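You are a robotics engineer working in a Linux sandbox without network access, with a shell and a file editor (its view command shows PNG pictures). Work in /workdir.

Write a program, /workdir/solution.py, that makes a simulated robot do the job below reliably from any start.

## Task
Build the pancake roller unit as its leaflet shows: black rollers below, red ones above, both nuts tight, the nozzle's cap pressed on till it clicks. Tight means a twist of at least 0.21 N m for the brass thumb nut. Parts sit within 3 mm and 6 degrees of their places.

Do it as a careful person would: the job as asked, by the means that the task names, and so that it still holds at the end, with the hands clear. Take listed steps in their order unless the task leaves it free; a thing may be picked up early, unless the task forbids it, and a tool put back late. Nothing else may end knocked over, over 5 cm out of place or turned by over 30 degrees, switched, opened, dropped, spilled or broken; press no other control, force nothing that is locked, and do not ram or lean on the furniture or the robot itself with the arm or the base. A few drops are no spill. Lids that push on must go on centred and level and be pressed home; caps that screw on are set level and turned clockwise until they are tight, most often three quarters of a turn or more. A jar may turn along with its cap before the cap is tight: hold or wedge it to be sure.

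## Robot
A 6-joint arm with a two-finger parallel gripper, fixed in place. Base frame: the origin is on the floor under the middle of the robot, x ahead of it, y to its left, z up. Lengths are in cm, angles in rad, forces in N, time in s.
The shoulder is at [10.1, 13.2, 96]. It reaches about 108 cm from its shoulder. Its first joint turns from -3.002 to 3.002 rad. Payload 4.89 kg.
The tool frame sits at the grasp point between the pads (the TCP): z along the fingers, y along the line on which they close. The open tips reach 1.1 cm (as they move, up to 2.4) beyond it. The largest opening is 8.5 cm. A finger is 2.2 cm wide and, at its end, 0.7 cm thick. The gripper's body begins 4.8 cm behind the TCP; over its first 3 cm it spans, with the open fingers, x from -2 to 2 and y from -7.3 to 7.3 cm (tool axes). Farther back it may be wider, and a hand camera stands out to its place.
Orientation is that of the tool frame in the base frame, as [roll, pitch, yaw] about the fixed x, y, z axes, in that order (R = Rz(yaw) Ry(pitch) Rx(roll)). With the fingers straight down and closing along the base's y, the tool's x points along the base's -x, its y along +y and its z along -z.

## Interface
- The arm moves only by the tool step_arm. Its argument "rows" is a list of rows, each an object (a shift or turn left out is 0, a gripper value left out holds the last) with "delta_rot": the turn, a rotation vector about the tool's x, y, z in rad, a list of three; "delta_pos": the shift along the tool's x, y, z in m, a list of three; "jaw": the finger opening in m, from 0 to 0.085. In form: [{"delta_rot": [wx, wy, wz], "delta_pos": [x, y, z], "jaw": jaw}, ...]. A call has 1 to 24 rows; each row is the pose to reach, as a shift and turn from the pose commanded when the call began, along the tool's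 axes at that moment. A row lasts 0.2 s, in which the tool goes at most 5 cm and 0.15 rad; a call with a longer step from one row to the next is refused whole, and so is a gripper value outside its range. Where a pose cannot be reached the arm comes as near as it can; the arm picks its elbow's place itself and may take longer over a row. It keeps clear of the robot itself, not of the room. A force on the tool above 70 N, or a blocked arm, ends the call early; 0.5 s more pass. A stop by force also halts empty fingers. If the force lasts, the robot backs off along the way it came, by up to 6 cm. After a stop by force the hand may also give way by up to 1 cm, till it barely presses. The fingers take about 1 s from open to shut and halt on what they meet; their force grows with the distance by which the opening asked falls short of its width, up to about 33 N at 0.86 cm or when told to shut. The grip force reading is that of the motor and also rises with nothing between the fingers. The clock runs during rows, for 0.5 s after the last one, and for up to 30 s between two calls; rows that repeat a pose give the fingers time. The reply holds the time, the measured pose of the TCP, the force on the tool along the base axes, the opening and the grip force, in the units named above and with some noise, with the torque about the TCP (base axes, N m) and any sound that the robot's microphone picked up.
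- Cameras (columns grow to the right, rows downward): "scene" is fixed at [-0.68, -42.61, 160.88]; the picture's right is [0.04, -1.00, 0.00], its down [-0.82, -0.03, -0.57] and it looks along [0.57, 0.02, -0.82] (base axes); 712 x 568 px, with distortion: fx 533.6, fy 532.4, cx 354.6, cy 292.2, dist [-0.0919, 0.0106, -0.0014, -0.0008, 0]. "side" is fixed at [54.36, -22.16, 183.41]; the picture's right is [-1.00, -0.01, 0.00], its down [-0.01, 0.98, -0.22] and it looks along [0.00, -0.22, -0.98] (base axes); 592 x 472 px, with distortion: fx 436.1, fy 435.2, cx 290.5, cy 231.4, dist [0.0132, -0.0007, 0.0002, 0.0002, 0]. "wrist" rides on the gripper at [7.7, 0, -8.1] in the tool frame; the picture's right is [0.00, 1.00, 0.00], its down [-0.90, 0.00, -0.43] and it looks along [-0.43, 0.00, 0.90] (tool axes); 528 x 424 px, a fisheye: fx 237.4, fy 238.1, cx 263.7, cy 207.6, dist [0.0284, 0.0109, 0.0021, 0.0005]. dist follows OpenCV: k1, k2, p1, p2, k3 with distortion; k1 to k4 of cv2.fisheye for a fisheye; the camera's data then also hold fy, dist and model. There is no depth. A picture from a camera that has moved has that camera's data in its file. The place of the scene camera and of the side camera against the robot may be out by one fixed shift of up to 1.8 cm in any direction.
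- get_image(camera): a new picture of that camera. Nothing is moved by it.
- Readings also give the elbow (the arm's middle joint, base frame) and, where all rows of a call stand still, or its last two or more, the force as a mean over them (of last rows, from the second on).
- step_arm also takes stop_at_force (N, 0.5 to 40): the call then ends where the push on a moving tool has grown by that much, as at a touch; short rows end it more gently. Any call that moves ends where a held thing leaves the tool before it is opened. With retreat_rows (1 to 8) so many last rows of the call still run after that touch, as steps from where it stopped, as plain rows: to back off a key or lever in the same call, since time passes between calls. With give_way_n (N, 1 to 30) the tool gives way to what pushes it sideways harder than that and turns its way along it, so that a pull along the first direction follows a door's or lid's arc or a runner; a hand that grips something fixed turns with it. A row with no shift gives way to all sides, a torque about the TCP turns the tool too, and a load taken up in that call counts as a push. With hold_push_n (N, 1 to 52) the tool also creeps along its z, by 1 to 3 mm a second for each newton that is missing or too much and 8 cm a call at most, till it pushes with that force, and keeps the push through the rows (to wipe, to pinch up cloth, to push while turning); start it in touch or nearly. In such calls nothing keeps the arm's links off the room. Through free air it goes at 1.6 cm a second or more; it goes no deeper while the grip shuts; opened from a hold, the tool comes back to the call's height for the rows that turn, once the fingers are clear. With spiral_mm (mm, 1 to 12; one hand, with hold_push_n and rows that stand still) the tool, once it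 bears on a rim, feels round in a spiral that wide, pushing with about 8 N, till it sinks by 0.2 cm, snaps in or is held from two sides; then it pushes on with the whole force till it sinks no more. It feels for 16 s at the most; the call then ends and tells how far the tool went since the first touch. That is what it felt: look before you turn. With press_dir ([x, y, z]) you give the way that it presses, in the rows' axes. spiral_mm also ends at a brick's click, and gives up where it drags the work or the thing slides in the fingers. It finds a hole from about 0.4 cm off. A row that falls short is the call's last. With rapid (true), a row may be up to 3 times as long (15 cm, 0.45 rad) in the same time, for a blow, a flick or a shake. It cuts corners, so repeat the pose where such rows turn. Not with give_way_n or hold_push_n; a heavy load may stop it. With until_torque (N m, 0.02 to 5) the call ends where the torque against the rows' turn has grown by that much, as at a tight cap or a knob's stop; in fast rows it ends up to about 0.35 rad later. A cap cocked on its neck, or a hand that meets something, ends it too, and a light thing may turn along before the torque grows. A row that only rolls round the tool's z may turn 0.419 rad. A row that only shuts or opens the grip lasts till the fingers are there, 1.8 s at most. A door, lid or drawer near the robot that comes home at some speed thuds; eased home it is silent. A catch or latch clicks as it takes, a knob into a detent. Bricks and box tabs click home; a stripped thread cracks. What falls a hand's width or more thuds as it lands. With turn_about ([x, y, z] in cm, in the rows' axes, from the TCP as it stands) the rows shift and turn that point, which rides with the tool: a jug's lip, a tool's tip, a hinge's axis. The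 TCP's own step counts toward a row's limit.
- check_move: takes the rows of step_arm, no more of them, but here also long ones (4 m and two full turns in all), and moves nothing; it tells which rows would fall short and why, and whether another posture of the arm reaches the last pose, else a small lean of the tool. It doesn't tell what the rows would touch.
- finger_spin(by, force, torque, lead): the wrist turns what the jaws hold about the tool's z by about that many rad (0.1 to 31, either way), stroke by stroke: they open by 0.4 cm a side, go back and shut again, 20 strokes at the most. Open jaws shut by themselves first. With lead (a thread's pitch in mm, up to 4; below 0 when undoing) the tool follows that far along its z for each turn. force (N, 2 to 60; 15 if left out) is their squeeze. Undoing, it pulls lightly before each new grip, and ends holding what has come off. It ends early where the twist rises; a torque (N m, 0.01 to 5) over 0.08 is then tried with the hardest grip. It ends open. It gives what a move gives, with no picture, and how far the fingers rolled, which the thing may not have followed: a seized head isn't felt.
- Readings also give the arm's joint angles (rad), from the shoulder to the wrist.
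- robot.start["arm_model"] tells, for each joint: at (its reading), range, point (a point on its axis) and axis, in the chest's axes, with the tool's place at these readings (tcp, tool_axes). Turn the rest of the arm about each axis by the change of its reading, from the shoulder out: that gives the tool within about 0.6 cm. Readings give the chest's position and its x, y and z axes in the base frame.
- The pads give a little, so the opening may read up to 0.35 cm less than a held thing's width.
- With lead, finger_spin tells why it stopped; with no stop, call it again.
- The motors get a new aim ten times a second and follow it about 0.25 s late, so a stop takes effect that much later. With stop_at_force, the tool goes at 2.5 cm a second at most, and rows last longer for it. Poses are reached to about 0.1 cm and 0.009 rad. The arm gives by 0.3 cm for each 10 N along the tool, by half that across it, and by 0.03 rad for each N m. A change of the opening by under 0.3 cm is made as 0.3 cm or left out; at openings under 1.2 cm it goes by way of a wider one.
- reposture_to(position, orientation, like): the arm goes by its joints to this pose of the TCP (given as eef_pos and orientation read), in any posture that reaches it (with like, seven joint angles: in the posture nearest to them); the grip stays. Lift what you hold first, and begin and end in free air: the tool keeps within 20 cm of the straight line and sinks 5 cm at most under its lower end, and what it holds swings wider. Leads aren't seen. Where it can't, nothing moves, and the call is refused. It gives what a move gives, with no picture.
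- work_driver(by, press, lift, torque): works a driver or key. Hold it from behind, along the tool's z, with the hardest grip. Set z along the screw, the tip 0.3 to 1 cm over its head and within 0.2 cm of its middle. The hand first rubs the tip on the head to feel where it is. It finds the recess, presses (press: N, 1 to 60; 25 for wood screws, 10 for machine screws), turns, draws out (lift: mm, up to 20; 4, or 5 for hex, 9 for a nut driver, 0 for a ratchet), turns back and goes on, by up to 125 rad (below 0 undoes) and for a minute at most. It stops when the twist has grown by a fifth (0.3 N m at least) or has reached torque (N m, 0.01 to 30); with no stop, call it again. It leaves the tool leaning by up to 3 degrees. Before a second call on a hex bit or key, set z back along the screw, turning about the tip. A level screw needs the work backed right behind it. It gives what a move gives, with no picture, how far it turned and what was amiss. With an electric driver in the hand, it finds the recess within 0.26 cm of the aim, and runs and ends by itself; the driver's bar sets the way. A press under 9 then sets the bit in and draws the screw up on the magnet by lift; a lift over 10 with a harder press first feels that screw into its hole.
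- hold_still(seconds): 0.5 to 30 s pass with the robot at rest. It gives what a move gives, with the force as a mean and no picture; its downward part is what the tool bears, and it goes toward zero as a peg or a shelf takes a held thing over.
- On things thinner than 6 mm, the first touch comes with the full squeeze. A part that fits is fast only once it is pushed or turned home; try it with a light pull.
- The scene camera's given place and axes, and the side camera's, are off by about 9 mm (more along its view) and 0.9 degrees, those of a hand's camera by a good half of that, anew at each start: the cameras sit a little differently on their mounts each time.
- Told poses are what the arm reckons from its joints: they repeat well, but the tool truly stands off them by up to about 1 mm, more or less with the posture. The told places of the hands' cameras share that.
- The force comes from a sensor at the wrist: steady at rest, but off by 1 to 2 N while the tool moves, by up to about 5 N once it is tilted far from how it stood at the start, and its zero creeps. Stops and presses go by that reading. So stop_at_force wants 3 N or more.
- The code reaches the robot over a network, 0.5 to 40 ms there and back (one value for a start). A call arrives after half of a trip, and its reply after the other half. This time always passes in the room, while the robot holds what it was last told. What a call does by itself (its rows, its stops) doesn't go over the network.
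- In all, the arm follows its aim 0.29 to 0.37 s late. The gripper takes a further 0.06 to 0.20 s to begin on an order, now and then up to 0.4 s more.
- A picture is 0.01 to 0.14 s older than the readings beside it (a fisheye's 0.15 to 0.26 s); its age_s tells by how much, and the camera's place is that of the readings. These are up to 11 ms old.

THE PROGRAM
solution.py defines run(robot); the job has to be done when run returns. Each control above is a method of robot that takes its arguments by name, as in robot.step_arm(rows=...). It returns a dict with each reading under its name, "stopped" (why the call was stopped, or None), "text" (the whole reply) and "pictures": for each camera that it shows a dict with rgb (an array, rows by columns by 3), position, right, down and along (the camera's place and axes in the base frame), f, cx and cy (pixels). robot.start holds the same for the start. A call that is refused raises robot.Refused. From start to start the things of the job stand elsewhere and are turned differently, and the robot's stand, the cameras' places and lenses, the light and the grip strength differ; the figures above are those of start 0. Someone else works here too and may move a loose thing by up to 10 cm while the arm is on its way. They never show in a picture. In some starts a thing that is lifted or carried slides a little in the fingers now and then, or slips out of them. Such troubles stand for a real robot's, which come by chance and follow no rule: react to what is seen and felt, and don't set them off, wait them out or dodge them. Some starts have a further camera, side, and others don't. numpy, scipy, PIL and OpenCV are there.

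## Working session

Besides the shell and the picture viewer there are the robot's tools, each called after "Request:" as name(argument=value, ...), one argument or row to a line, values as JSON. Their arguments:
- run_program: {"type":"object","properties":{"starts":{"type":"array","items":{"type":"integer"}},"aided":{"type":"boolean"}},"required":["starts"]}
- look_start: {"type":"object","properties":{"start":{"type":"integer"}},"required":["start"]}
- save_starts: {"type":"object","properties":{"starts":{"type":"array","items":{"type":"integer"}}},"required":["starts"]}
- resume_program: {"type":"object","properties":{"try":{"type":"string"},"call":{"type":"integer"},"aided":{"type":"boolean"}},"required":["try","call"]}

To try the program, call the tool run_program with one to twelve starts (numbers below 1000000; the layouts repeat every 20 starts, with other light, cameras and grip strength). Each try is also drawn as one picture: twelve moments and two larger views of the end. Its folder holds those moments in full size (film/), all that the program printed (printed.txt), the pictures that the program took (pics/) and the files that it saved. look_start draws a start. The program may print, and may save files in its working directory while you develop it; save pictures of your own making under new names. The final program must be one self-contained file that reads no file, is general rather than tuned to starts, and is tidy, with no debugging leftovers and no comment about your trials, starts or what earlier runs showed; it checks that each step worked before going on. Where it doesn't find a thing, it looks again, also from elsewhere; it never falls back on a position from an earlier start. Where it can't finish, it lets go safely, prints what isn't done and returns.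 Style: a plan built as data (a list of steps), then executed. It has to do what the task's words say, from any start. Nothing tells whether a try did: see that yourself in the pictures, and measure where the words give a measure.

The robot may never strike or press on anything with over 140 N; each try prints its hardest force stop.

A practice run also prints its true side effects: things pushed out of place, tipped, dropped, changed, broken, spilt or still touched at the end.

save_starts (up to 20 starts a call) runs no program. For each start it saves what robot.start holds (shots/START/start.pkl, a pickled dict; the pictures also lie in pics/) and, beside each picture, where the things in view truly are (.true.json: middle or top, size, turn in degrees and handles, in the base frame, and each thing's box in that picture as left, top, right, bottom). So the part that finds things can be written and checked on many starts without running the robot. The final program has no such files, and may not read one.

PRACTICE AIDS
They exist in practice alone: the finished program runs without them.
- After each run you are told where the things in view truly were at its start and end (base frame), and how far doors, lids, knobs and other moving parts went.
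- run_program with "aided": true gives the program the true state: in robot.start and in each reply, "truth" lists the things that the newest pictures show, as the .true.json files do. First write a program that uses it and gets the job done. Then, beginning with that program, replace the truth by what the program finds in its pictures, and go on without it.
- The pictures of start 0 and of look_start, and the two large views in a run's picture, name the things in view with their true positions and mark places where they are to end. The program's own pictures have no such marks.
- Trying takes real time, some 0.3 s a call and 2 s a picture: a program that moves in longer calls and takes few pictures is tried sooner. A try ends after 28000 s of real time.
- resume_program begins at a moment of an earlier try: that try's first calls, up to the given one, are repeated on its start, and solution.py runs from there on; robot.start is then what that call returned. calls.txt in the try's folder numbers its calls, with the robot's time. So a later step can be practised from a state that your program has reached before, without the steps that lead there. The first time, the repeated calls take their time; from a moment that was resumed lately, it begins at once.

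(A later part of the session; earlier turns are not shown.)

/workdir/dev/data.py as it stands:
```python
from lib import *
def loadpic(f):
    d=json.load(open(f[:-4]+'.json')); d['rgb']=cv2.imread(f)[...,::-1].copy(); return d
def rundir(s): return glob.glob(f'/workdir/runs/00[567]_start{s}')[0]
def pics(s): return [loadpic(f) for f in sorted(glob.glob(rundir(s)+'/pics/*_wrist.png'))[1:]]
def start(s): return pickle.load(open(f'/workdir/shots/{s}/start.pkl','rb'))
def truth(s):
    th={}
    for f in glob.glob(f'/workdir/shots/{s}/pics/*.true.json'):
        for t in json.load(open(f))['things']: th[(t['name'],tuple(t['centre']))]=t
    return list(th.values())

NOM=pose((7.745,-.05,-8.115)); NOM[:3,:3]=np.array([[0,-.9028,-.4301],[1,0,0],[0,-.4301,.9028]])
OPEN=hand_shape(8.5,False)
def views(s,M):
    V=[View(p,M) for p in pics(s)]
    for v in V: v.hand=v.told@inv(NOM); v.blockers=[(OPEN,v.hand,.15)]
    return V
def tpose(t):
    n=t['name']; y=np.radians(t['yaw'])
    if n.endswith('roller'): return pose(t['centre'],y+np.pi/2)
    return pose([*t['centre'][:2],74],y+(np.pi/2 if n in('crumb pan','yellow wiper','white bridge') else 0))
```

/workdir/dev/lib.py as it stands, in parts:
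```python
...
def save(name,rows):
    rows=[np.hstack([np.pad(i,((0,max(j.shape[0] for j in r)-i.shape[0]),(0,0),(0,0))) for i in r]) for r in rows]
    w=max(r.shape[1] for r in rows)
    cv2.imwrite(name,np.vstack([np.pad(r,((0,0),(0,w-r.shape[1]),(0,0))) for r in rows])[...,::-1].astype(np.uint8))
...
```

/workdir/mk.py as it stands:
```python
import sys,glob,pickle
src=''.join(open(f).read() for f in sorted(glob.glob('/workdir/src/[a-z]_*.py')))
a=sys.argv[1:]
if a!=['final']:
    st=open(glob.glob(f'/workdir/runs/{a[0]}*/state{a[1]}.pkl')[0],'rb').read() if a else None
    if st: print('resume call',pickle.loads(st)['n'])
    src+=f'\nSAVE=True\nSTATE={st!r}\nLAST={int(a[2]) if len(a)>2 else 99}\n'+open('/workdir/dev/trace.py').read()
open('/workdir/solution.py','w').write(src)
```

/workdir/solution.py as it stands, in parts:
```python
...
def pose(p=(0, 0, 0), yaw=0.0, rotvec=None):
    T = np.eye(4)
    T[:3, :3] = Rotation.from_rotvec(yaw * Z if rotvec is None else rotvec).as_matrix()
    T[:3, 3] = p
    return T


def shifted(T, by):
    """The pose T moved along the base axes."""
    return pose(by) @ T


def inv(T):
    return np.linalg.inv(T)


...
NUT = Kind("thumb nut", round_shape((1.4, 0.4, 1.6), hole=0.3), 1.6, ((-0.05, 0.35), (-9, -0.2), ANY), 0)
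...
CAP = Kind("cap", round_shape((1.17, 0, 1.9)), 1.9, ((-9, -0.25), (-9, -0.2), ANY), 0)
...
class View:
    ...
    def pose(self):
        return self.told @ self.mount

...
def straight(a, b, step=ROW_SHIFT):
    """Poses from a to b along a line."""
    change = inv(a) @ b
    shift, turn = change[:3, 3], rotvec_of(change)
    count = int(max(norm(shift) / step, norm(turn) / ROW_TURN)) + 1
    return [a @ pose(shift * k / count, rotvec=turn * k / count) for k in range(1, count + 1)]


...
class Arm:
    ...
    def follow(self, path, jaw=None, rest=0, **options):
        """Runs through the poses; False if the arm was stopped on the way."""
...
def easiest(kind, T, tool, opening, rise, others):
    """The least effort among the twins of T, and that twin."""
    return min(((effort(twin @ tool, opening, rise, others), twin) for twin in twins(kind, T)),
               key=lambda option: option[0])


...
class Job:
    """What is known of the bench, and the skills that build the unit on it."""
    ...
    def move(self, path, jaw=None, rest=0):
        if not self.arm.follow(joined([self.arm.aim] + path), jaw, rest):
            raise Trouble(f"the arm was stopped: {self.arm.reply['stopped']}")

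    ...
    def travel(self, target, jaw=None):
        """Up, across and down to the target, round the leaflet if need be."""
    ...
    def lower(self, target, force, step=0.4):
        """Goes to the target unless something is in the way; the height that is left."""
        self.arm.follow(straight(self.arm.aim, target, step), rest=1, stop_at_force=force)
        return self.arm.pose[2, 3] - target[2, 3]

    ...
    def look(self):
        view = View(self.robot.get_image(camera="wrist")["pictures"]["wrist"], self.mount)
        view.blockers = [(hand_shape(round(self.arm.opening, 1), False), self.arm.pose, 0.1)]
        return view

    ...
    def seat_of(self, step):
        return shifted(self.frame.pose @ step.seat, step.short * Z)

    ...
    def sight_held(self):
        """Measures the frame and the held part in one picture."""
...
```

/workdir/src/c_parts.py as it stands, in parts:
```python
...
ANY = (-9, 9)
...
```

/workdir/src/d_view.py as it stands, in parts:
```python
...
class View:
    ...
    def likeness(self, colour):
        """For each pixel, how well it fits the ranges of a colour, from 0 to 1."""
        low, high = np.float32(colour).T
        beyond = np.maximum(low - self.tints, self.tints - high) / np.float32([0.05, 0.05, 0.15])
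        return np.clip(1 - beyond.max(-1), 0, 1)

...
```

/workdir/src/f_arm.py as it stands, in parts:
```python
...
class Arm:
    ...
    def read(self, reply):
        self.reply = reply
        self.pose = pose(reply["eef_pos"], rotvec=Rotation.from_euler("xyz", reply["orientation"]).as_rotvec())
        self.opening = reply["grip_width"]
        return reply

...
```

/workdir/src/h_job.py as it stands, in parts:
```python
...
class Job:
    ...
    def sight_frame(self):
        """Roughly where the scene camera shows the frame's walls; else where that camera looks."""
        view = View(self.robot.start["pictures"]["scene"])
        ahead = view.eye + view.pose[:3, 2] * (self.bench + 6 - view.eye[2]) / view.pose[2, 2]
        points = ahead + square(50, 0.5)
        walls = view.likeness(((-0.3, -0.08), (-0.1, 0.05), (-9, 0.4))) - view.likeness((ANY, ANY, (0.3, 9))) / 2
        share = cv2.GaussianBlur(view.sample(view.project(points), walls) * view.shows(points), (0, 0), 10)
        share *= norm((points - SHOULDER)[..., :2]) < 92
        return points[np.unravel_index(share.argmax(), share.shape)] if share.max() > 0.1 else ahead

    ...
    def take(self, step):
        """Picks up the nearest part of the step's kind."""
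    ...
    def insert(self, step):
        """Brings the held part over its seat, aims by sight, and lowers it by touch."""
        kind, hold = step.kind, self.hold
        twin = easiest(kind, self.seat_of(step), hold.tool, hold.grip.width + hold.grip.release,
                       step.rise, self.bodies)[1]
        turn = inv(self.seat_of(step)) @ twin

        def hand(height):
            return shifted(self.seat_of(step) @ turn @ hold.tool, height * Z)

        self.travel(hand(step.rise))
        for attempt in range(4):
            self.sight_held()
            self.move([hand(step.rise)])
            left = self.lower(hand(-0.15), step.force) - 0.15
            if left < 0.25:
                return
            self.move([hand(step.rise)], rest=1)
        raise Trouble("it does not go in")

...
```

Request:
run_program(
  starts=[0],
)

```text
start 0: the program crashed; ended at 282 s after 121 calls; force stops 0; side effects: none; picture: runs/009_start0/film.png
truly, at the start (base frame, cm): roller frame middle [64.7, -44.9, 80.6], turned -135.0 degrees; crumb pan middle [77.5, -13.5, 74.9], turned -112.0 degrees; black roller middle [93.3, -23.3, 76.5], turned -135.0 degrees; black roller middle [84.6, -32.1, 76.5], turned -135.0 degrees; red roller middle [80.2, -36.5, 76.5], turned -135.0 degrees; red roller middle [89.0, -27.7, 76.5], turned -135.0 degrees; blue spacer middle [58.9, -32.2, 75.6], turned -80.0 degrees; blue spacer middle [59.7, -62.3, 75.6], turned -27.0 degrees; blue spacer middle [28.0, -62.9, 75.6], turned 134.0 degrees; blue spacer middle [50.3, -53.0, 75.6], turned 96.0 degrees; yellow wiper middle [35.8, -56.4, 75.3], turned 100.0 degrees; keeper bar middle [76.1, -55.9, 74.5], turned -130.0 degrees; keeper bar middle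 [61.8, -78.9, 74.5], turned -41.0 degrees; white bridge middle [40.2, -71.6, 74.5], turned 66.0 degrees; batter nozzle middle [44.8, -63.2, 76.4], turned 53.0 degrees; brass thumb nut middle [61.5, -24.4, 74.8], turned 32.0 degrees
truly, at the end (base frame, cm): roller frame middle [64.7, -44.9, 80.6], turned -135.0 degrees; crumb pan middle [64.7, -44.9, 75.9], turned -135.0 degrees; black roller middle [61.4, -48.3, 79.0], turned -135.0 degrees; black roller middle [68.1, -41.6, 79.0], turned -135.0 degrees; red roller middle [80.2, -36.5, 76.5], turned -135.0 degrees; red roller middle [89.0, -27.7, 76.5], turned -135.0 degrees; blue spacer middle [63.7, -37.2, 81.1], turned 45.0 degrees; blue spacer middle [59.7, -62.3, 75.6], turned -27.0 degrees; blue spacer middle [72.5, -45.9, 81.2], turned -135.0 degrees; blue spacer middle [46.4, -57.4, 75.6], turned 94.0 degrees; yellow wiper middle [35.8, -56.4, 75.3], turned 100.0 degrees; keeper bar middle [76.1, -55.9, 74.5], turned -130.0 degrees; keeper bar middle [61.8, -78.9, 74.5], turned -41.0 degrees; white bridge middle [40.2, -71.6, 74.5], turned 66.0 degrees; batter nozzle middle [44.8, -63.2, 76.4], turned 53.0 degrees; brass thumb nut middle [61.5, -24.4, 74.8], turned 32.0 degrees
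1
    fit black roller n=1 sup=0.64 d=[ 0.04 -0.02 -0.06] r=[0.  0.2 0.2]
    fit frame n=1 sup=0.81 d=[0.01 0.02 0.01] r=[-0.  0. -0.]
  lower t=205 #80 left=0.04 F=[-0.1, -0.1, -0.8] stop=None
  set_jaw t=207 #81 open=4.48 g=0.1
    fit frame n=1 sup=0.81 d=[ 0.01 -0.01 -0.01] r=[ 0. -0.  0.]
    fit black roller n=1 sup=0.68 d=[ 0.11 -0.05  0.01] r=[-0.  -0.  -0.2]
STEP 3 spacer #83 t=208
  plan_hold t=208 #83 pitch=0.00 off=0.0 open=3.1 seat=True
    fit spacer n=1 sup=0.74 d=[-0.1  -0.04 -0.  ] r=[-0.  0.  1.]
  lower t=216 #87 left=-0.02 F=[0.0, -0.1, 0.4] stop=None
  set_jaw t=218 #88 open=1.67 g=27.3
    fit spacer n=1 sup=0.69 d=[-0.08  0.   -0.03] r=[-0.   1.6 -0. ]
    fit frame n=1 sup=0.75 d=[-0.03  0.    0.04] r=[ 0.   0.  -0.2]
  lower t=230 #93 left=0.04 F=[0.0, 0.0, 3.0] stop=None
  set_jaw t=232 #94 open=2.48 g=0.0
    fit frame n=1 sup=0.73 d=[ 0.01 -0.03 -0.01] r=[-0.  0.  0.]
    fit spacer n=1 sup=0.61 d=[ 0.04  0.04 -0.04] r=[0.8 0.3 0.1]
STEP 4 spacer #96 t=234
  plan_hold t=234 #96 pitch=0.00 off=0.0 open=3.1 seat=True
    fit spacer n=1 sup=0.78 d=[-0.06  0.02 -0.  ] r=[-0.   0.   0.1]
  lower t=244 #101 left=-0.07 F=[0.1, 0.3, 0.2] stop=None
  set_jaw t=247 #102 open=1.67 g=25.6
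    fit spacer n=1 sup=0.71 d=[-0.1   0.01  0.  ] r=[-0.1  0.9 -0.1]
    fit frame n=1 sup=0.81 d=[ 0.01 -0.03  0.02] r=[-0.  -0.   0.1]
  lower t=258 #107 left=0.22 F=[-0.6, 0.5, 5.3] stop=None
  set_jaw t=261 #108 open=2.48 g=0.1
    fit frame n=1 sup=0.78 d=[ 0.01  0.04 -0.01] r=[-0.   0.  -0.1]
    fit spacer n=1 sup=0.83 d=[-0.    0.03 -0.05] r=[-0.4  0.3 -0.4]
STEP 5 spacer #110 t=262
  plan_hold t=262 #110 pitch=0.00 off=0.0 open=3.1 seat=True
    fit spacer n=1 sup=0.02 d=[ 0.21 -0.01 -0.  ] r=[0.  0.  0.3]
    find spacer [(2.86, [46.5, -57.4])]
Traceback (most recent call last):
  File "solution.py", line 1196, in run
    _run(robot)
    ~~~~^^^^^^^
  File "solution.py", line 1132, in run
    job.build(step)
    ~~~~~~~~~^^^^^^
  File "solution.py", line 1182, in _b
    return _build(self, step, *a, **k)
  File "solution.py", line 1086, in build
    self.take(step)
    ~~~~~~~~~^^^^^^
  File "solution.py", line 1007, in take
    raise Trouble("it was not where it had been seen")
<run_path>.Trouble: it was not where it had been seen
```

```bash
cd /workdir; head -75 runs/009_start0/printed.txt | cut -c1-200; python3 - <<'E'
s=open('src/h_job.py').read()
s=s.replace('''        self.take(step)
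        self.insert(step)
''','''        for attempt in range(4):
            try:
                self.take(step)
                break
            except Trouble as trouble:
                print(trouble)
        self.insert(step)
''')
s=s.replace(" - view.likeness((ANY, ANY, (0.3, 9))) / 2","")
open('src/h_job.py','w').write(s)
E
python3 mk.py 009 5 13; tail -12 runs/009_start0/calls.txt
```

```text
  sight_frame t=0 #0 [ 70.73 -49.86  80.  ]
    fit frame n=5 sup=0.88 d=[-0.18  0.81 -0.  ] r=[0. 0. 2.]
    fit frame n=10 sup=0.86 d=[-0.1  -0.08 -0.  ] r=[ 0.  -0.   0.1]
    find leaflet [(3.05, [87.2, -56.6])]
    fit frame n=19 sup=0.84 d=[ 0.07 -0.18 -0.  ] r=[0. 0. 0.]
    fit - n=19 sup=0.79 d=[-0. -0. -0.] r=[-0. -0.  0.]
    fit frame n=19 sup=0.84 d=[-0.  0. -0.] r=[0. 0. 0.]
  lower t=99 #43 left=2.02 F=[-0.2, -0.1, 0.4] stop=stopped in row 4: the force on the tool changed by as much as was asked; the commanded pose now lies on the row's line, as far along as the tool got
  feel_height t=99 #43 bench=74.02
    fit frame n=19 sup=0.84 d=[ 0. -0. -0.] r=[0. 0. 0.]
  calibrate t=99 #43 [ 0.53  0.16 -0.68] [ 3.07 -9.49 11.72] frame [ 64.76 -44.86  74.02] -135.0
    find leaflet [(3.11, [87.1, -56.5])]
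    find red roller [(3.12, [80.3, -36.4]), (3.06, [89.0, -27.6])]
    find black roller [(2.8, [93.3, -23.3]), (2.65, [84.6, -32.0])]
    find spacer [(2.95, [59.0, -32.1]), (2.86, [28.0, -62.9]), (2.82, [50.4, -52.9]), (2.69, [59.8, -62.3])]
    find wiper [(3.41, [35.8, -56.3])]
    find cap [(3.49, [86.2, -45.7])]
    find thumb nut [(3.32, [61.5, -24.3]), (3.27, [63.7, -29.3])]
    find bridge [(3.43, [40.2, -71.6])]
    find crumb pan [(2.69, [77.4, -13.4])]
    find keeper bar [(3.57, [76.1, -55.9]), (3.18, [61.8, -78.9])]
    find stand [(2.86, [49.2, -39.9])]
    find nozzle [(2.16, [44.8, -63.1])]
STEP 0 crumb pan #43 t=99
  plan_hold t=99 #43 pitch=0.00 off=1.3 open=2.5 seat=True
    fit crumb pan n=1 sup=0.65 d=[-0.05  0.03  0.  ] r=[ 0.   0.  -0.4]
  lower t=138 #48 left=0.04 F=[-0.4, -0.1, 0.4] stop=None
  set_jaw t=140 #49 open=0.59 g=32.7
    fit crumb pan n=1 sup=0.58 d=[-0.15  0.   -0.12] r=[-0.1  1.  -0.1]
    fit frame n=1 sup=0.81 d=[ 0.02  0.02 -0.  ] r=[ 0. -0. -0.]
  lower t=155 #55 left=0.08 F=[0.1, 0.0, 1.1] stop=None
  set_jaw t=158 #56 open=1.27 g=0.1
    fit frame n=1 sup=0.81 d=[-0.03 -0.02 -0.03] r=[ 0. -0.  0.]
    fit crumb pan n=1 sup=0.73 d=[ 0.03  0.1  -0.22] r=[ 0.2 -0.3  0.2]
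STEP 1 black roller #58 t=160
  plan_hold t=160 #58 pitch=0.00 off=0.0 open=4.8 seat=True
    fit black roller n=1 sup=0.66 d=[-0.02  0.03 -0.  ] r=[ 0.  -0.  -0.2]
  lower t=167 #62 left=-0.00 F=[-0.6, -0.2, 0.6] stop=None
  set_jaw t=169 #63 open=3.56 g=32.1
    fit black roller n=1 sup=0.58 d=[ 0.07 -0.02 -0.05] r=[-0.  -0.1 -0.2]
    fit frame n=1 sup=0.83 d=[ 0.03 -0.    0.01] r=[-0.  0. -0.]
  lower t=179 #67 left=0.12 F=[-0.4, 0.0, -1.3] stop=stopped in row 17: the force on the tool changed by as much as was asked; the commanded pose now lies on the row's line, as far along as the tool g
  set_jaw t=181 #68 open=4.48 g=0.0
    fit frame n=1 sup=0.82 d=[-0.04  0.   -0.01] r=[-0.  0.  0.]
    fit black roller n=1 sup=0.75 d=[ 0.09  0.05 -0.05] r=[0.  0.4 0. ]
STEP 2 black roller #70 t=183
  plan_hold t=183 #70 pitch=0.00 off=0.0 open=4.8 seat=True
    fit black roller n=1 sup=0.70 d=[ 0.07 -0.04 -0.  ] r=[-0.  -0.  -0.1]
  lower t=191 #74 left=0.02 F=[-0.5, 0.1, 0.7] stop=None
  set_jaw t=193 #75 open=3.56 g=27.1
    fit black roller n=1 sup=0.64 d=[ 0.04 -0.02 -0.06] r=[0.  0.2 0.2]
    fit frame n=1 sup=0.81 d=[0.01 0.02 0.01] r=[-0.  0. -0.]
  lower t=205 #80 left=0.04 F=[-0.1, -0.1, -0.8] stop=None
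  set_jaw t=207 #81 open=4.48 g=0.1
    fit frame n=1 sup=0.81 d=[ 0.01 -0.01 -0.01] r=[ 0. -0.  0.]
    fit black roller n=1 sup=0.68 d=[ 0.11 -0.05  0.01] r=[-0.  -0.  -0.2]
STEP 3 spacer #83 t=208
  plan_hold t=208 #83 pitch=0.00 off=0.0 open=3.1 seat=True
    fit spacer n=1 sup=0.74 d=[-0.1  -0.04 -0.  ] r=[-0.  0.  1.]
  lower t=216 #87 left=-0.02 F=[0.0, -0.1, 0.4] stop=None
  set_jaw t=218 #88 open=1.67 g=27.3
    fit spacer n=1 sup=0.69 d=[-0.08  0.   -0.03] r=[-0.   1.6 -0. ]
    fit frame n=1 sup=0.75 d=[-0.03  0.    0.04] r=[ 0.   0.  -0.2]
  lower t=230 #93 left=0.04 F=[0.0, 0.0, 3.0] stop=None
  set_jaw t=232 #94 open=2.48 g=0.0
    fit frame n=1 sup=0.73 d=[ 0.01 -0.03 -0.01] r=[-0.  0.  0.]
    fit spacer n=1 sup=0.61 d=[ 0.04  0.04 -0.04] r=[0.8 0.3 0.1]
STEP 4 spacer #96 t=234
  plan_hold t=234 #96 pitch=0.00 off=0.0 open=3.1 seat=True
    fit spacer n=1 sup=0.78 d=[-0.06  0.02 -0.  ] r=[-0.   0.   0.1]
  lower t=244 #101 left=-0.07 F=[0.1, 0.3, 0.2] stop=None
  set_jaw t=247 #102 open=1.67 g=25.6
    fit spacer n=1 sup=0.71 d=[-0.1   0.01  0.  ] r=[-0.1  0.9 -0.1]
    fit frame n=1 sup=0.81 d=[ 0.01 -0.03  0.02] r=[-0.  -0.   0.1]
  lower t=258 #107 left=0.22 F=[-0.6, 0.5, 5.3] stop=None
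resume call 110
110 262.0 s get_image
111 267.7 s step_arm
112 270.0 s step_arm
113 270.0 s get_image
114 273.6 s step_arm
115 273.6 s get_image
116 276.5 s step_arm
117 276.6 s get_image
118 279.1 s step_arm
119 279.1 s get_image
120 282.1 s step_arm
121 282.1 s get_image
```

Request:
resume_program(
  try="runs/009_start0",
  call=110,
)

```text
start 0: the program ran to its end; ended at 480 s after 116 calls; force stops 0; side effects: none; picture: runs/010_start0/film.png
truly, at the start (base frame, cm): roller frame middle [64.7, -44.9, 80.6], turned -135.0 degrees; crumb pan middle [77.5, -13.5, 74.9], turned -112.0 degrees; black roller middle [93.3, -23.3, 76.5], turned -135.0 degrees; black roller middle [84.6, -32.1, 76.5], turned -135.0 degrees; red roller middle [80.2, -36.5, 76.5], turned -135.0 degrees; red roller middle [89.0, -27.7, 76.5], turned -135.0 degrees; blue spacer middle [58.9, -32.2, 75.6], turned -80.0 degrees; blue spacer middle [59.7, -62.3, 75.6], turned -27.0 degrees; blue spacer middle [28.0, -62.9, 75.6], turned 134.0 degrees; blue spacer middle [50.3, -53.0, 75.6], turned 96.0 degrees; yellow wiper middle [35.8, -56.4, 75.3], turned 100.0 degrees; keeper bar middle [76.1, -55.9, 74.5], turned -130.0 degrees; keeper bar middle [61.8, -78.9, 74.5], turned -41.0 degrees; white bridge middle [40.2, -71.6, 74.5], turned 66.0 degrees; batter nozzle middle [44.8, -63.2, 76.4], turned 53.0 degrees; brass thumb nut middle [61.5, -24.4, 74.8], turned 32.0 degrees
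truly, at the end (base frame, cm): roller frame middle [64.7, -44.9, 80.6], turned -135.0 degrees; crumb pan middle [64.7, -44.9, 75.9], turned -135.0 degrees; black roller middle [61.4, -48.3, 79.0], turned -135.0 degrees; black roller middle [68.1, -41.6, 79.0], turned -135.0 degrees; red roller middle [68.3, -41.6, 83.2], turned -135.0 degrees; red roller middle [61.4, -48.4, 83.2], turned -135.0 degrees; blue spacer middle [63.7, -37.2, 81.1], turned 45.0 degrees; blue spacer middle [65.7, -52.7, 81.1], turned -135.0 degrees; blue spacer middle [72.5, -45.9, 81.2], turned -135.0 degrees; blue spacer middle [56.9, -43.9, 81.1], turned 45.0 degrees; yellow wiper middle [59.4, -50.1, 82.3], turned 45.0 degrees; keeper bar middle [60.4, -40.5, 84.3], turned -135.0 degrees; keeper bar middle [69.2, -49.3, 84.4], turned -135.0 degrees; white bridge middle [64.7, -44.9, 85.4], turned 45.0 degrees; batter nozzle middle [44.8, -63.2, 76.4], turned 53.0 degrees; brass thumb nut middle [61.5, -24.4, 74.8], turned 32.0 degrees
04 -0.  ] r=[ 0.   0.  -0.2]
  lower t=391 #177 left=-0.02 F=[-0.4, -0.1, 0.3] stop=None
  set_jaw t=393 #178 open=1.19 g=24.2
    fit wiper n=1 sup=0.83 d=[ 0.03 -0.02 -0.01] r=[-0.   0.1 -0.1]
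    fit frame n=1 sup=0.77 d=[-0.01 -0.03  0.  ] r=[ 0.  0. -0.]
  lower t=401 #182 left=-0.07 F=[-0.9, -0.5, -0.3] stop=None
  set_jaw t=403 #183 open=1.59 g=0.0
    fit frame n=1 sup=0.79 d=[0.02 0.01 0.  ] r=[0. 0. 0.]
    fit wiper n=1 sup=0.91 d=[-0.   -0.04 -0.05] r=[-0.3  0.2 -0.1]
STEP 10 keeper bar #185 t=404
  plan_hold t=404 #185 pitch=0.00 off=0.0 open=3.2 seat=True
    fit keeper bar n=1 sup=0.91 d=[ 0.   -0.01  0.  ] r=[0. 0. 0.]
  lower t=413 #190 left=-0.01 F=[-0.4, 0.0, 0.7] stop=None
  set_jaw t=416 #191 open=1.81 g=30.5
    fit keeper bar n=1 sup=0.62 d=[-0.02 -0.03  0.02] r=[0.  0.1 0.1]
    fit frame n=1 sup=0.71 d=[0.02 0.03 0.01] r=[ 0.   0.  -0.1]
  lower t=424 #195 left=0.17 F=[-1.8, 0.4, 4.6] stop=None
  set_jaw t=427 #196 open=2.57 g=0.2
    fit frame n=1 sup=0.73 d=[-0.04 -0.05 -0.01] r=[ 0.  0. -0.]
    fit keeper bar n=1 sup=0.81 d=[ 0.   -0.09 -0.03] r=[0.  0.  0.2]
STEP 11 keeper bar #198 t=428
  plan_hold t=428 #198 pitch=-0.30 off=0.7 open=3.2 seat=True
    fit keeper bar n=1 sup=0.90 d=[-0.03 -0.01 -0.  ] r=[ 0.  -0.  -0.1]
  lower t=438 #203 left=-0.01 F=[-0.2, -0.5, 0.4] stop=None
  set_jaw t=440 #204 open=1.81 g=27.7
    fit keeper bar n=1 sup=0.81 d=[-0.01 -0.01  0.  ] r=[ 0.  -0.1 -0.1]
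    fit frame n=1 sup=0.66 d=[ 0.03  0.07 -0.  ] r=[0.  0.  0.2]
  lower t=450 #209 left=0.20 F=[-0.5, 0.0, 3.4] stop=None
  set_jaw t=453 #210 open=2.57 g=0.1
    fit frame n=1 sup=0.69 d=[ 0.03 -0.    0.  ] r=[-0.  0. -0.]
    fit keeper bar n=1 sup=0.86 d=[ 0.09 -0.04  0.01] r=[ 0.   0.2 -0.1]
STEP 12 bridge #212 t=454
  plan_hold t=454 #212 pitch=0.00 off=0.0 open=4.8 seat=True
    fit bridge n=1 sup=0.99 d=[-0.    0.03  0.  ] r=[ 0.   0.  -0.1]
  lower t=465 #217 left=-0.06 F=[-0.6, -0.7, 0.0] stop=None
  set_jaw t=467 #218 open=3.4 g=27.4
    fit bridge n=1 sup=0.98 d=[-0.06 -0.05  0.06] r=[ 0.  -0.4 -0.1]
    fit frame n=1 sup=0.70 d=[ 0.01 -0.01 -0.  ] r=[0.  0.  0.3]
  lower t=477 #223 left=0.23 F=[-0.6, -0.5, 0.7] stop=stopped in row 9: the force on the tool changed by as much as was asked; the commanded pose now lies on the row's line, as far along as the tool got
  set_jaw t=479 #224 open=4.21 g=0.1
    fit frame n=1 sup=0.67 d=[ 0.02 -0.02 -0.02] r=[ 0. -0. -0.]
    fit bridge n=1 sup=0.99 d=[ 0.03 -0.06  0.19] r=[ 0.1 -0.5 -0.1]
```

```bash
cd /workdir; head -48 runs/010_start0/printed.txt | cut -c1-120; ls runs/010_start0/ runs/010_start0/film; python3 mk.py 010 12 13
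```

```text
STEP 5 spacer #110 t=262
  plan_hold t=262 #110 pitch=0.00 off=0.0 open=3.1 seat=True
    fit spacer n=1 sup=0.03 d=[ 0.01  0.02 -0.  ] r=[-0.  0.  1.]
    find spacer [(2.88, [46.5, -57.4])]
it was not where it had been seen
  plan_hold t=282 #121 pitch=0.00 off=0.0 open=3.1 seat=True
    fit spacer n=1 sup=0.69 d=[-0.08 -0.05 -0.  ] r=[-0.   0.   1.3]
  lower t=291 #125 left=-0.04 F=[-0.1, -0.1, 0.6] stop=None
  set_jaw t=293 #126 open=1.67 g=25.0
    fit spacer n=1 sup=0.71 d=[-0.04  0.   -0.06] r=[-0.   0.6  0. ]
    fit frame n=1 sup=0.78 d=[0.   0.04 0.02] r=[ 0.  0. -0.]
  lower t=303 #130 left=-0.03 F=[-2.7, -1.8, 2.2] stop=None
  set_jaw t=305 #131 open=2.48 g=0.0
    fit frame n=1 sup=0.74 d=[ 0.01 -0.01 -0.02] r=[-0.  0. -0.]
    fit spacer n=1 sup=0.60 d=[ 0.01 -0.   -0.07] r=[-0.1  0.2 -0.1]
STEP 6 spacer #133 t=306
  plan_hold t=306 #133 pitch=0.30 off=-0.7 open=3.1 seat=True
    fit spacer n=1 sup=0.85 d=[-0.1 -0.  -0. ] r=[ 0.  -0.   0.7]
  lower t=317 #138 left=-0.00 F=[-0.4, 0.4, 0.3] stop=None
  set_jaw t=319 #139 open=1.67 g=25.9
    fit spacer n=1 sup=0.56 d=[ 0.08 -0.01 -0.01] r=[ 0.1 -1.   0. ]
    fit frame n=1 sup=0.71 d=[ 0.03 -0.01 -0.  ] r=[-0.  0.  0.]
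  lower t=331 #144 left=0.09 F=[-1.4, 0.5, 3.6] stop=None
  set_jaw t=333 #145 open=2.51 g=0.0
    fit frame n=1 sup=0.73 d=[-0.    0.01 -0.01] r=[-0. -0.  0.]
    fit spacer n=1 sup=0.83 d=[-0.04  0.05  0.04] r=[ 0.2 -0.2  0.2]
STEP 7 red roller #147 t=334
  plan_hold t=334 #147 pitch=0.00 off=2.0 open=4.8 seat=True
    fit red roller n=1 sup=0.73 d=[ 0.12 -0.01  0.  ] r=[ 0.  0. -0.]
  lower t=344 #152 left=0.01 F=[-0.3, 0.3, 0.6] stop=None
  set_jaw t=346 #153 open=3.56 g=25.4
    fit red roller n=1 sup=0.64 d=[ 0.04 -0.02  0.03] r=[-0.   0.1 -0.1]
    fit frame n=1 sup=0.84 d=[-0.04  0.   -0.01] r=[0. 0. 0.]
  lower t=354 #157 left=0.16 F=[-1.0, 0.5, 2.7] stop=None
  set_jaw t=356 #158 open=4.48 g=0.0
    fit frame n=1 sup=0.86 d=[-0.04  0.01  0.01] r=[ 0.  0. -0.]
    fit red roller n=1 sup=0.68 d=[ 0.05 -0.03  0.11] r=[-0.   0.1 -0.2]
STEP 8 red roller #160 t=358
  plan_hold t=358 #160 pitch=0.00 off=0.0 open=4.8 seat=True
    fit red roller n=1 sup=0.71 d=[0.07 0.02 0.  ] r=[-0.  -0.   0.1]
  lower t=365 #164 left=-0.00 F=[-0.5, -0.3, 0.4] stop=None
  set_jaw t=368 #165 open=3.56 g=26.1
    fit red roller n=1 sup=0.71 d=[ 0.03  0.   -0.  ] r=[0.  0.3 0. ]
    fit frame n=1 sup=0.81 d=[0.04 0.01 0.  ] r=[ 0.  0. -0.]
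  lower t=377 #170 left=0.18 F=[-0.8, 0.3, 2.9] stop=None
  set_jaw t=380 #171 open=4.48 g=0.1
    fit frame n=1 sup=0.80 d=[-0.01 -0.01 -0.  ] r=[ 0. -0.  0.]
    fit red roller n=1 sup=0.79 d=[0.04 0.05 0.1 ] r=[-0.  -0.   0.1]
runs/010_start0/:
calls.txt
film
film.png
pics
printed.txt
solution.py
state10.pkl
state11.pkl
state12.pkl
state5.pkl
state6.pkl
state7.pkl
state8.pkl
state9.pkl

runs/010_start0/film:
00_0s.png
01_17s.png
02_51s.png
03_72s.png
04_98s.png
05_155s.png
06_198s.png
07_240s.png
08_282s.png
09_333s.png
10_416s.png
11_480s.png
resume call 212
```

View /workdir/runs/010_start0/film.png

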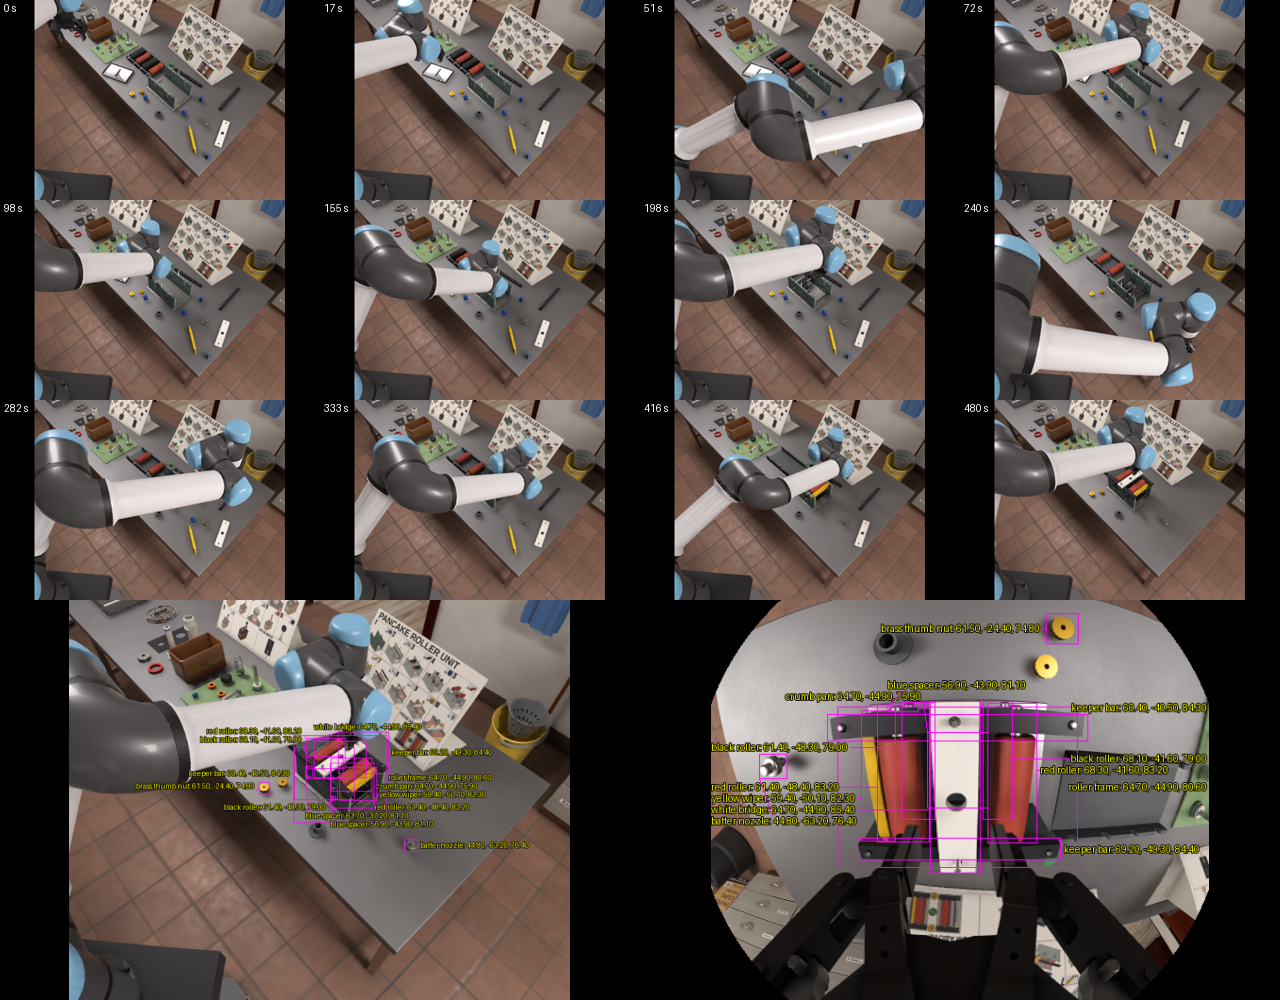

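```bash
cd /workdir; cat > /tmp/x.py <<'E'

def _ins(self, step):
    if step.kind is not NUT: return _insert(self, step)
    hold = self.hold
    twin = easiest(NUT, self.seat_of(step), hold.tool, 3.6, step.rise, self.bodies)[1]
    turn = inv(self.seat_of(step)) @ twin
    hand = lambda h: shifted(self.seat_of(step) @ turn @ hold.tool, h * Z)
    self.travel(hand(step.rise)); self.sight_held(); self.move([hand(step.rise)])
    self.lower(hand(0), 4, 0.15); self.look()
    for k in range(3):
        r = self.arm.read(self.robot.finger_spin(by=6.28, force=15, torque=0.3, lead=1.0)); print(r["text"]); print("left", self.arm.pose[2,3]-hand(0)[2,3]); self.look()
    raise SystemExit
_insert = Job.insert; Job.insert = _ins
E
python3 mk.py 010 12 14; cat /tmp/x.py >> solution.py
```

```text
resume call 212
```

Request:
resume_program(
  try="runs/010_start0",
  call=212,
)

```text
start 0: the program ran to its end; ended at 593 s after 30 calls; force stops 0; side effects: none; picture: runs/011_start0/film.png
truly, at the start (base frame, cm): roller frame middle [64.7, -44.9, 80.6], turned -135.0 degrees; crumb pan middle [77.5, -13.5, 74.9], turned -112.0 degrees; black roller middle [93.3, -23.3, 76.5], turned -135.0 degrees; black roller middle [84.6, -32.1, 76.5], turned -135.0 degrees; red roller middle [80.2, -36.5, 76.5], turned -135.0 degrees; red roller middle [89.0, -27.7, 76.5], turned -135.0 degrees; blue spacer middle [58.9, -32.2, 75.6], turned -80.0 degrees; blue spacer middle [59.7, -62.3, 75.6], turned -27.0 degrees; blue spacer middle [28.0, -62.9, 75.6], turned 134.0 degrees; blue spacer middle [50.3, -53.0, 75.6], turned 96.0 degrees; yellow wiper middle [35.8, -56.4, 75.3], turned 100.0 degrees; keeper bar middle [76.1, -55.9, 74.5], turned -130.0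 degrees; keeper bar middle [61.8, -78.9, 74.5], turned -41.0 degrees; white bridge middle [40.2, -71.6, 74.5], turned 66.0 degrees; batter nozzle middle [44.8, -63.2, 76.4], turned 53.0 degrees; brass thumb nut middle [61.5, -24.4, 74.8], turned 32.0 degrees
truly, at the end (base frame, cm): roller frame middle [64.7, -44.9, 80.6], turned -135.0 degrees; crumb pan middle [64.7, -44.9, 75.9], turned -135.0 degrees; black roller middle [61.4, -48.3, 79.0], turned -135.0 degrees; black roller middle [68.1, -41.6, 79.0], turned -135.0 degrees; red roller middle [68.3, -41.6, 83.2], turned -135.0 degrees; red roller middle [61.4, -48.4, 83.2], turned -135.0 degrees; blue spacer middle [63.7, -37.2, 81.1], turned 45.0 degrees; blue spacer middle [56.9, -43.9, 81.1], turned 45.0 degrees; yellow wiper middle [59.4, -50.1, 82.3], turned 45.0 degrees; keeper bar middle [60.4, -40.5, 84.3], turned -135.0 degrees; keeper bar middle [69.2, -49.3, 84.4], turned -135.0 degrees; white bridge middle [64.8, -44.9, 85.4], turned 45.0 degrees; batter nozzle middle [44.8, -63.2, 76.4], turned 53.0 degrees; brass thumb nut middle [60.3, -40.5, 86.9], turned 21.0 degrees; brass thumb nut middle [63.6, -29.3, 74.8], turned 152.0 degrees; green nozzle cap middle [86.2, -45.7, 75.0], turned -56.0 degrees
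: [-0.84, 0.539, 0.0, 1.541, 2.096, 1.571, -0.063] | elbow: [21.09, -15.81, 132.5] | chest position: [0.01, 0.0, 95.99] | chest axes: [[1.0, 0.0, 0.0], [0.0, 1.0, 0.0], [0.0, 0.0, 1.0]] | fingers rolled: 6.283 | strokes: 4
time: 533.5
eef_pos: [60.33, -40.45, 89.3]
orientation: [3.141, 0.014, 2.365]
force: [-0.8, -0.6, 0.1]
mean force: [-0.72, -0.47, 0.02]
torque: [0.07, -0.09, 0.0]
grip_width: 4.21
grasp_force: 0.0
joint angles: [-0.84, 0.539, 0.0, 1.541, 2.096, 1.571, -0.063]
elbow: [21.09, -15.81, 132.5]
chest position: [0.01, 0.0, 95.99]
chest axes: [[1.0, 0.0, 0.0], [0.0, 1.0, 0.0], [0.0, 0.0, 1.0]]
fingers rolled: 6.283
strokes: 4
left 0.5985720816718896
   ! finger_spin time: 563.5 | eef_pos: [60.34, -40.49, 89.23] | orientation: [3.133, 0.016, 2.374] | force: [-0.1, -0.3, 0.1] | mean force: [-0.35, -0.43, 0.08] | torque: [0.02, 0.01, 0.01] | grip_width: 4.21 | grasp_force: 0.1 | joint angles: [-0.843, 0.541, 0.0, 1.543, 2.098, 1.562, -0.073] | elbow: [21.09, -15.9, 132.41] | chest position: [0.01, 0.0, 95.99] | chest axes: [[1.0, 0.0, 0.0], [0.0, 1.0, 0.0], [0.0, 0.0, 1.0]] | fingers rolled: 6.283 | strokes: 4
time: 563.5
eef_pos: [60.34, -40.49, 89.23]
orientation: [3.133, 0.016, 2.374]
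force: [-0.1, -0.3, 0.1]
mean force: [-0.35, -0.43, 0.08]
torque: [0.02, 0.01, 0.01]
grip_width: 4.21
grasp_force: 0.1
joint angles: [-0.843, 0.541, 0.0, 1.543, 2.098, 1.562, -0.073]
elbow: [21.09, -15.9, 132.41]
chest position: [0.01, 0.0, 95.99]
chest axes: [[1.0, 0.0, 0.0], [0.0, 1.0, 0.0], [0.0, 0.0, 1.0]]
fingers rolled: 6.283
strokes: 4
left 0.5285720816718964
   ! finger_spin time: 593.3 | eef_pos: [60.3, -40.5, 89.12] | orientation: [3.122, 0.017, 2.375] | force: [-0.6, -0.5, -0.3] | mean force: [-0.59, -0.51, -0.17] | torque: [0.05, -0.08, 0.0] | grip_width: 4.21 | grasp_force: 0.1 | joint angles: [-0.846, 0.539, 0.0, 1.546, 2.103, 1.552, -0.082] | elbow: [21.0, -15.89, 132.48] | chest position: [0.01, 0.0, 95.99] | chest axes: [[1.0, 0.0, 0.0], [0.0, 1.0, 0.0], [0.0, 0.0, 1.0]] | fingers rolled: 6.283 | strokes: 4
time: 593.3
eef_pos: [60.3, -40.5, 89.12]
orientation: [3.122, 0.017, 2.375]
force: [-0.6, -0.5, -0.3]
mean force: [-0.59, -0.51, -0.17]
torque: [0.05, -0.08, 0.0]
grip_width: 4.21
grasp_force: 0.1
joint angles: [-0.846, 0.539, 0.0, 1.546, 2.103, 1.552, -0.082]
elbow: [21.0, -15.89, 132.48]
chest position: [0.01, 0.0, 95.99]
chest axes: [[1.0, 0.0, 0.0], [0.0, 1.0, 0.0], [0.0, 0.0, 1.0]]
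fingers rolled: 6.283
strokes: 4
left 0.41857208167189697
```

```bash
cd /workdir; grep -A8 "STEP 13" runs/011_start0/printed.txt | cut -c1-200; ls runs/011_start0/pics | tail -12 | tr '\n' ' '; cd dev; cat > sh.py <<'E'
from data import *
import sys
d=glob.glob(f'/workdir/runs/{sys.argv[1]}*')[0]; fs=sorted(glob.glob(d+'/pics/*_wrist.png')); k=float(sys.argv[2])
crop=(slice(100,340),slice(130,400)) if k>1.6 else (slice(None),slice(None))
ims=[cv2.resize(loadpic(fs[int(i)])['rgb'][crop],None,fx=k,fy=k,interpolation=cv2.INTER_CUBIC) for i in sys.argv[3:]]
save('/tmp/a.png',[ims[i:i+3] for i in range(0,len(ims),3)])
E
python3 sh.py 011 2 -6 -5 -4 -3 -2 -1
```

```text
STEP 13 thumb nut #226 t=480
  plan_hold t=480 #226 pitch=0.00 off=0.0 open=4.2 seat=True
    fit thumb nut n=1 sup=0.64 d=[-0.03 -0.05 -0.  ] r=[ 0.  0. -0.]
  lower t=494 #230 left=-0.01 F=[-0.7, -0.5, 0.1] stop=None
  set_jaw t=496 #231 open=2.81 g=32.0
    fit thumb nut n=1 sup=0.65 d=[-0.04 -0.02 -0.04] r=[ 0.  -0.9 -0. ]
    fit frame n=1 sup=0.85 d=[-0.1  -0.01 -0.03] r=[ 0.  -0.  -0.3]
  lower t=504 #235 left=0.65 F=[-0.6, -0.6, 0.0] stop=stopped in row 11: the force on the tool changed by as much as was asked; the commanded pose now lies on the row's line, as far along as the tool 
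   ! finger_spin time: 533.5 | eef_pos: [60.33, -40.45, 89.3] | orientation: [3.141, 0.014, 2.365] | force: [-0.8, -0.6, 0.1] | mean force: [-0.72, -0.47, 0.02] | torque: [0.07, -0.09, 0.0] | grip_wid
266_wrist.json 266_wrist.png 271_wrist.json 271_wrist.png 274_wrist.json 274_wrist.png 277_wrist.json 277_wrist.png 280_wrist.json 280_wrist.png 283_wrist.json 283_wrist.png 
```

View /tmp/a.png

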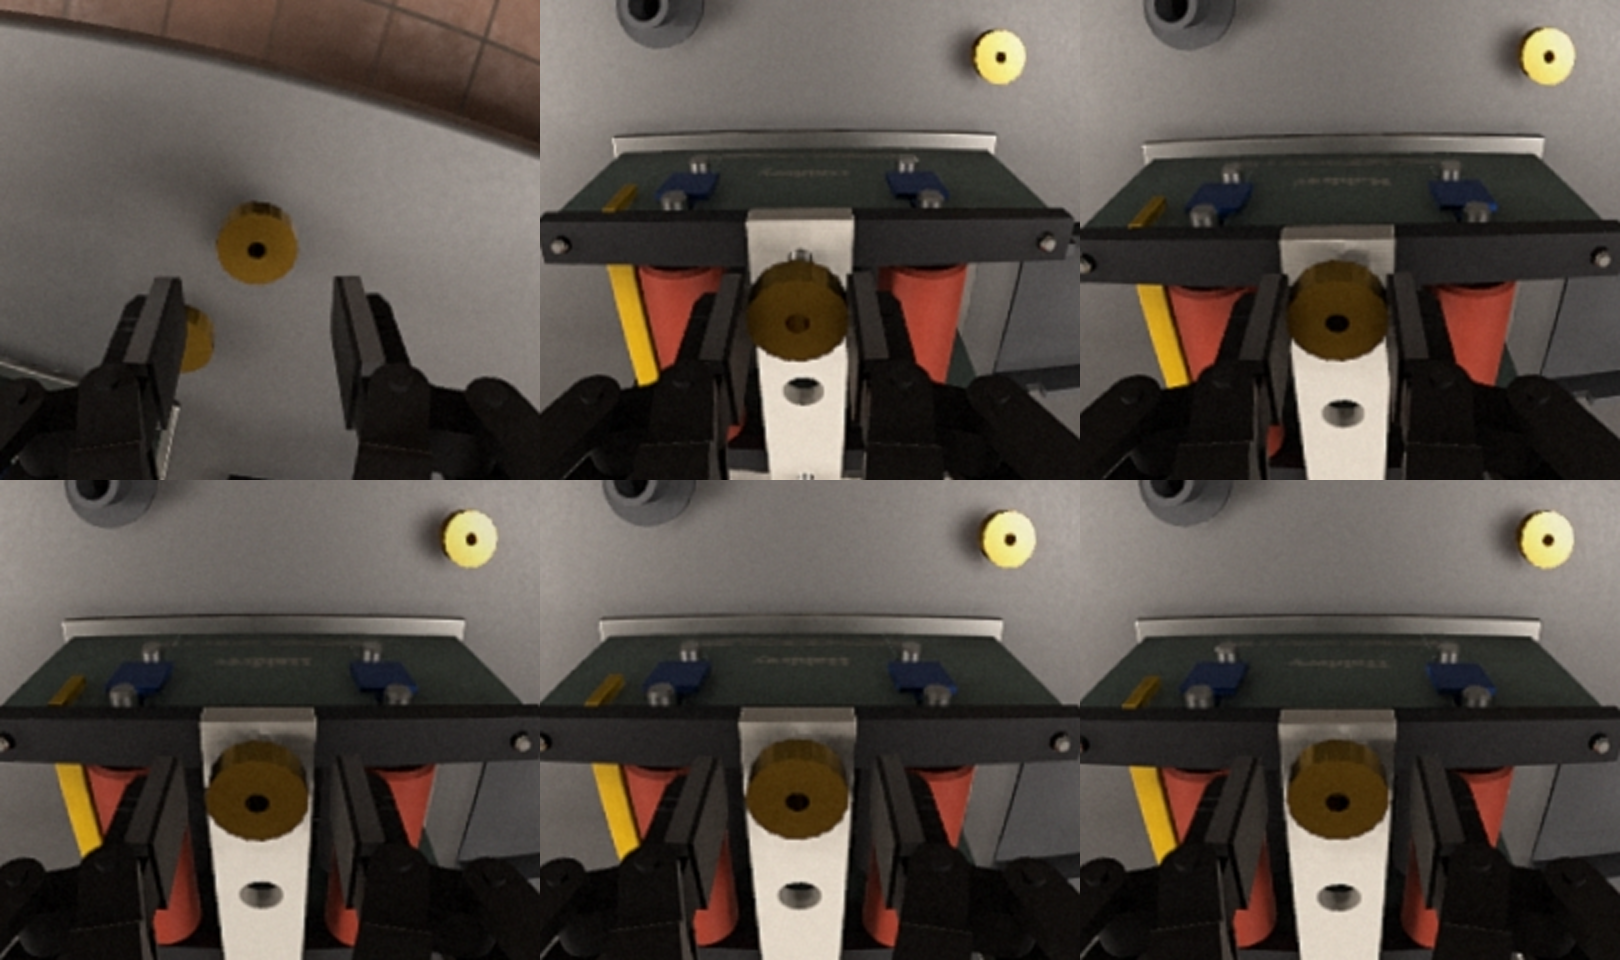

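```bash
cd /workdir; cat > /tmp/x.py <<'E'

def _ins(self, step):
    if step.kind not in (NUT,CAP): return _insert(self, step)
    hold = self.hold
    twin = easiest(step.kind, self.seat_of(step), hold.tool, 3.6, step.rise, self.bodies)[1]
    turn = inv(self.seat_of(step)) @ twin
    hand = lambda h: shifted(self.seat_of(step) @ turn @ hold.tool, h * Z)
    self.travel(hand(step.rise)); self.sight_held(); self.move([hand(step.rise)])
    self.lower(hand(0), 4, 0.15)
    if step.kind is CAP:
        self.look()
        for k in range(4):
            self.arm.follow(straight(self.arm.aim, shifted(self.arm.aim,-.35*Z), .1), rest=3)
            r=self.arm.reply; print(round(self.arm.pose[2,3]-hand(0)[2,3],2), r["force"], r["grip_width"], {k:v for k,v in r.items() if k not in robot_keys})
        self.look(); return
    for k in range(3):
        r = self.arm.read(self.robot.finger_spin(by=25, force=15, torque=0.3, lead=1.0)); print("left", self.arm.pose[2,3]-hand(0)[2,3], {k:v for k,v in r.items() if k not in robot_keys})
        self.arm.aim=self.arm.pose
        if r["fingers rolled"]<24: break
        self.move([hand(self.arm.pose[2,3]-hand(0)[2,3])])
robot_keys=['text','time','eef_pos','orientation','force','grip_width','grasp_force','joint angles','elbow','chest position','chest axes','pictures']
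_insert = Job.insert; Job.insert = _ins
E
python3 mk.py 011 13; cat /tmp/x.py >> solution.py; sed -i 's/print("   !", k, r\["text"\]\[:600\].replace("\\n", " | "))/print("   !", k, r["stopped"])/' solution.py dev/trace.py
```

```text
resume call 226
```

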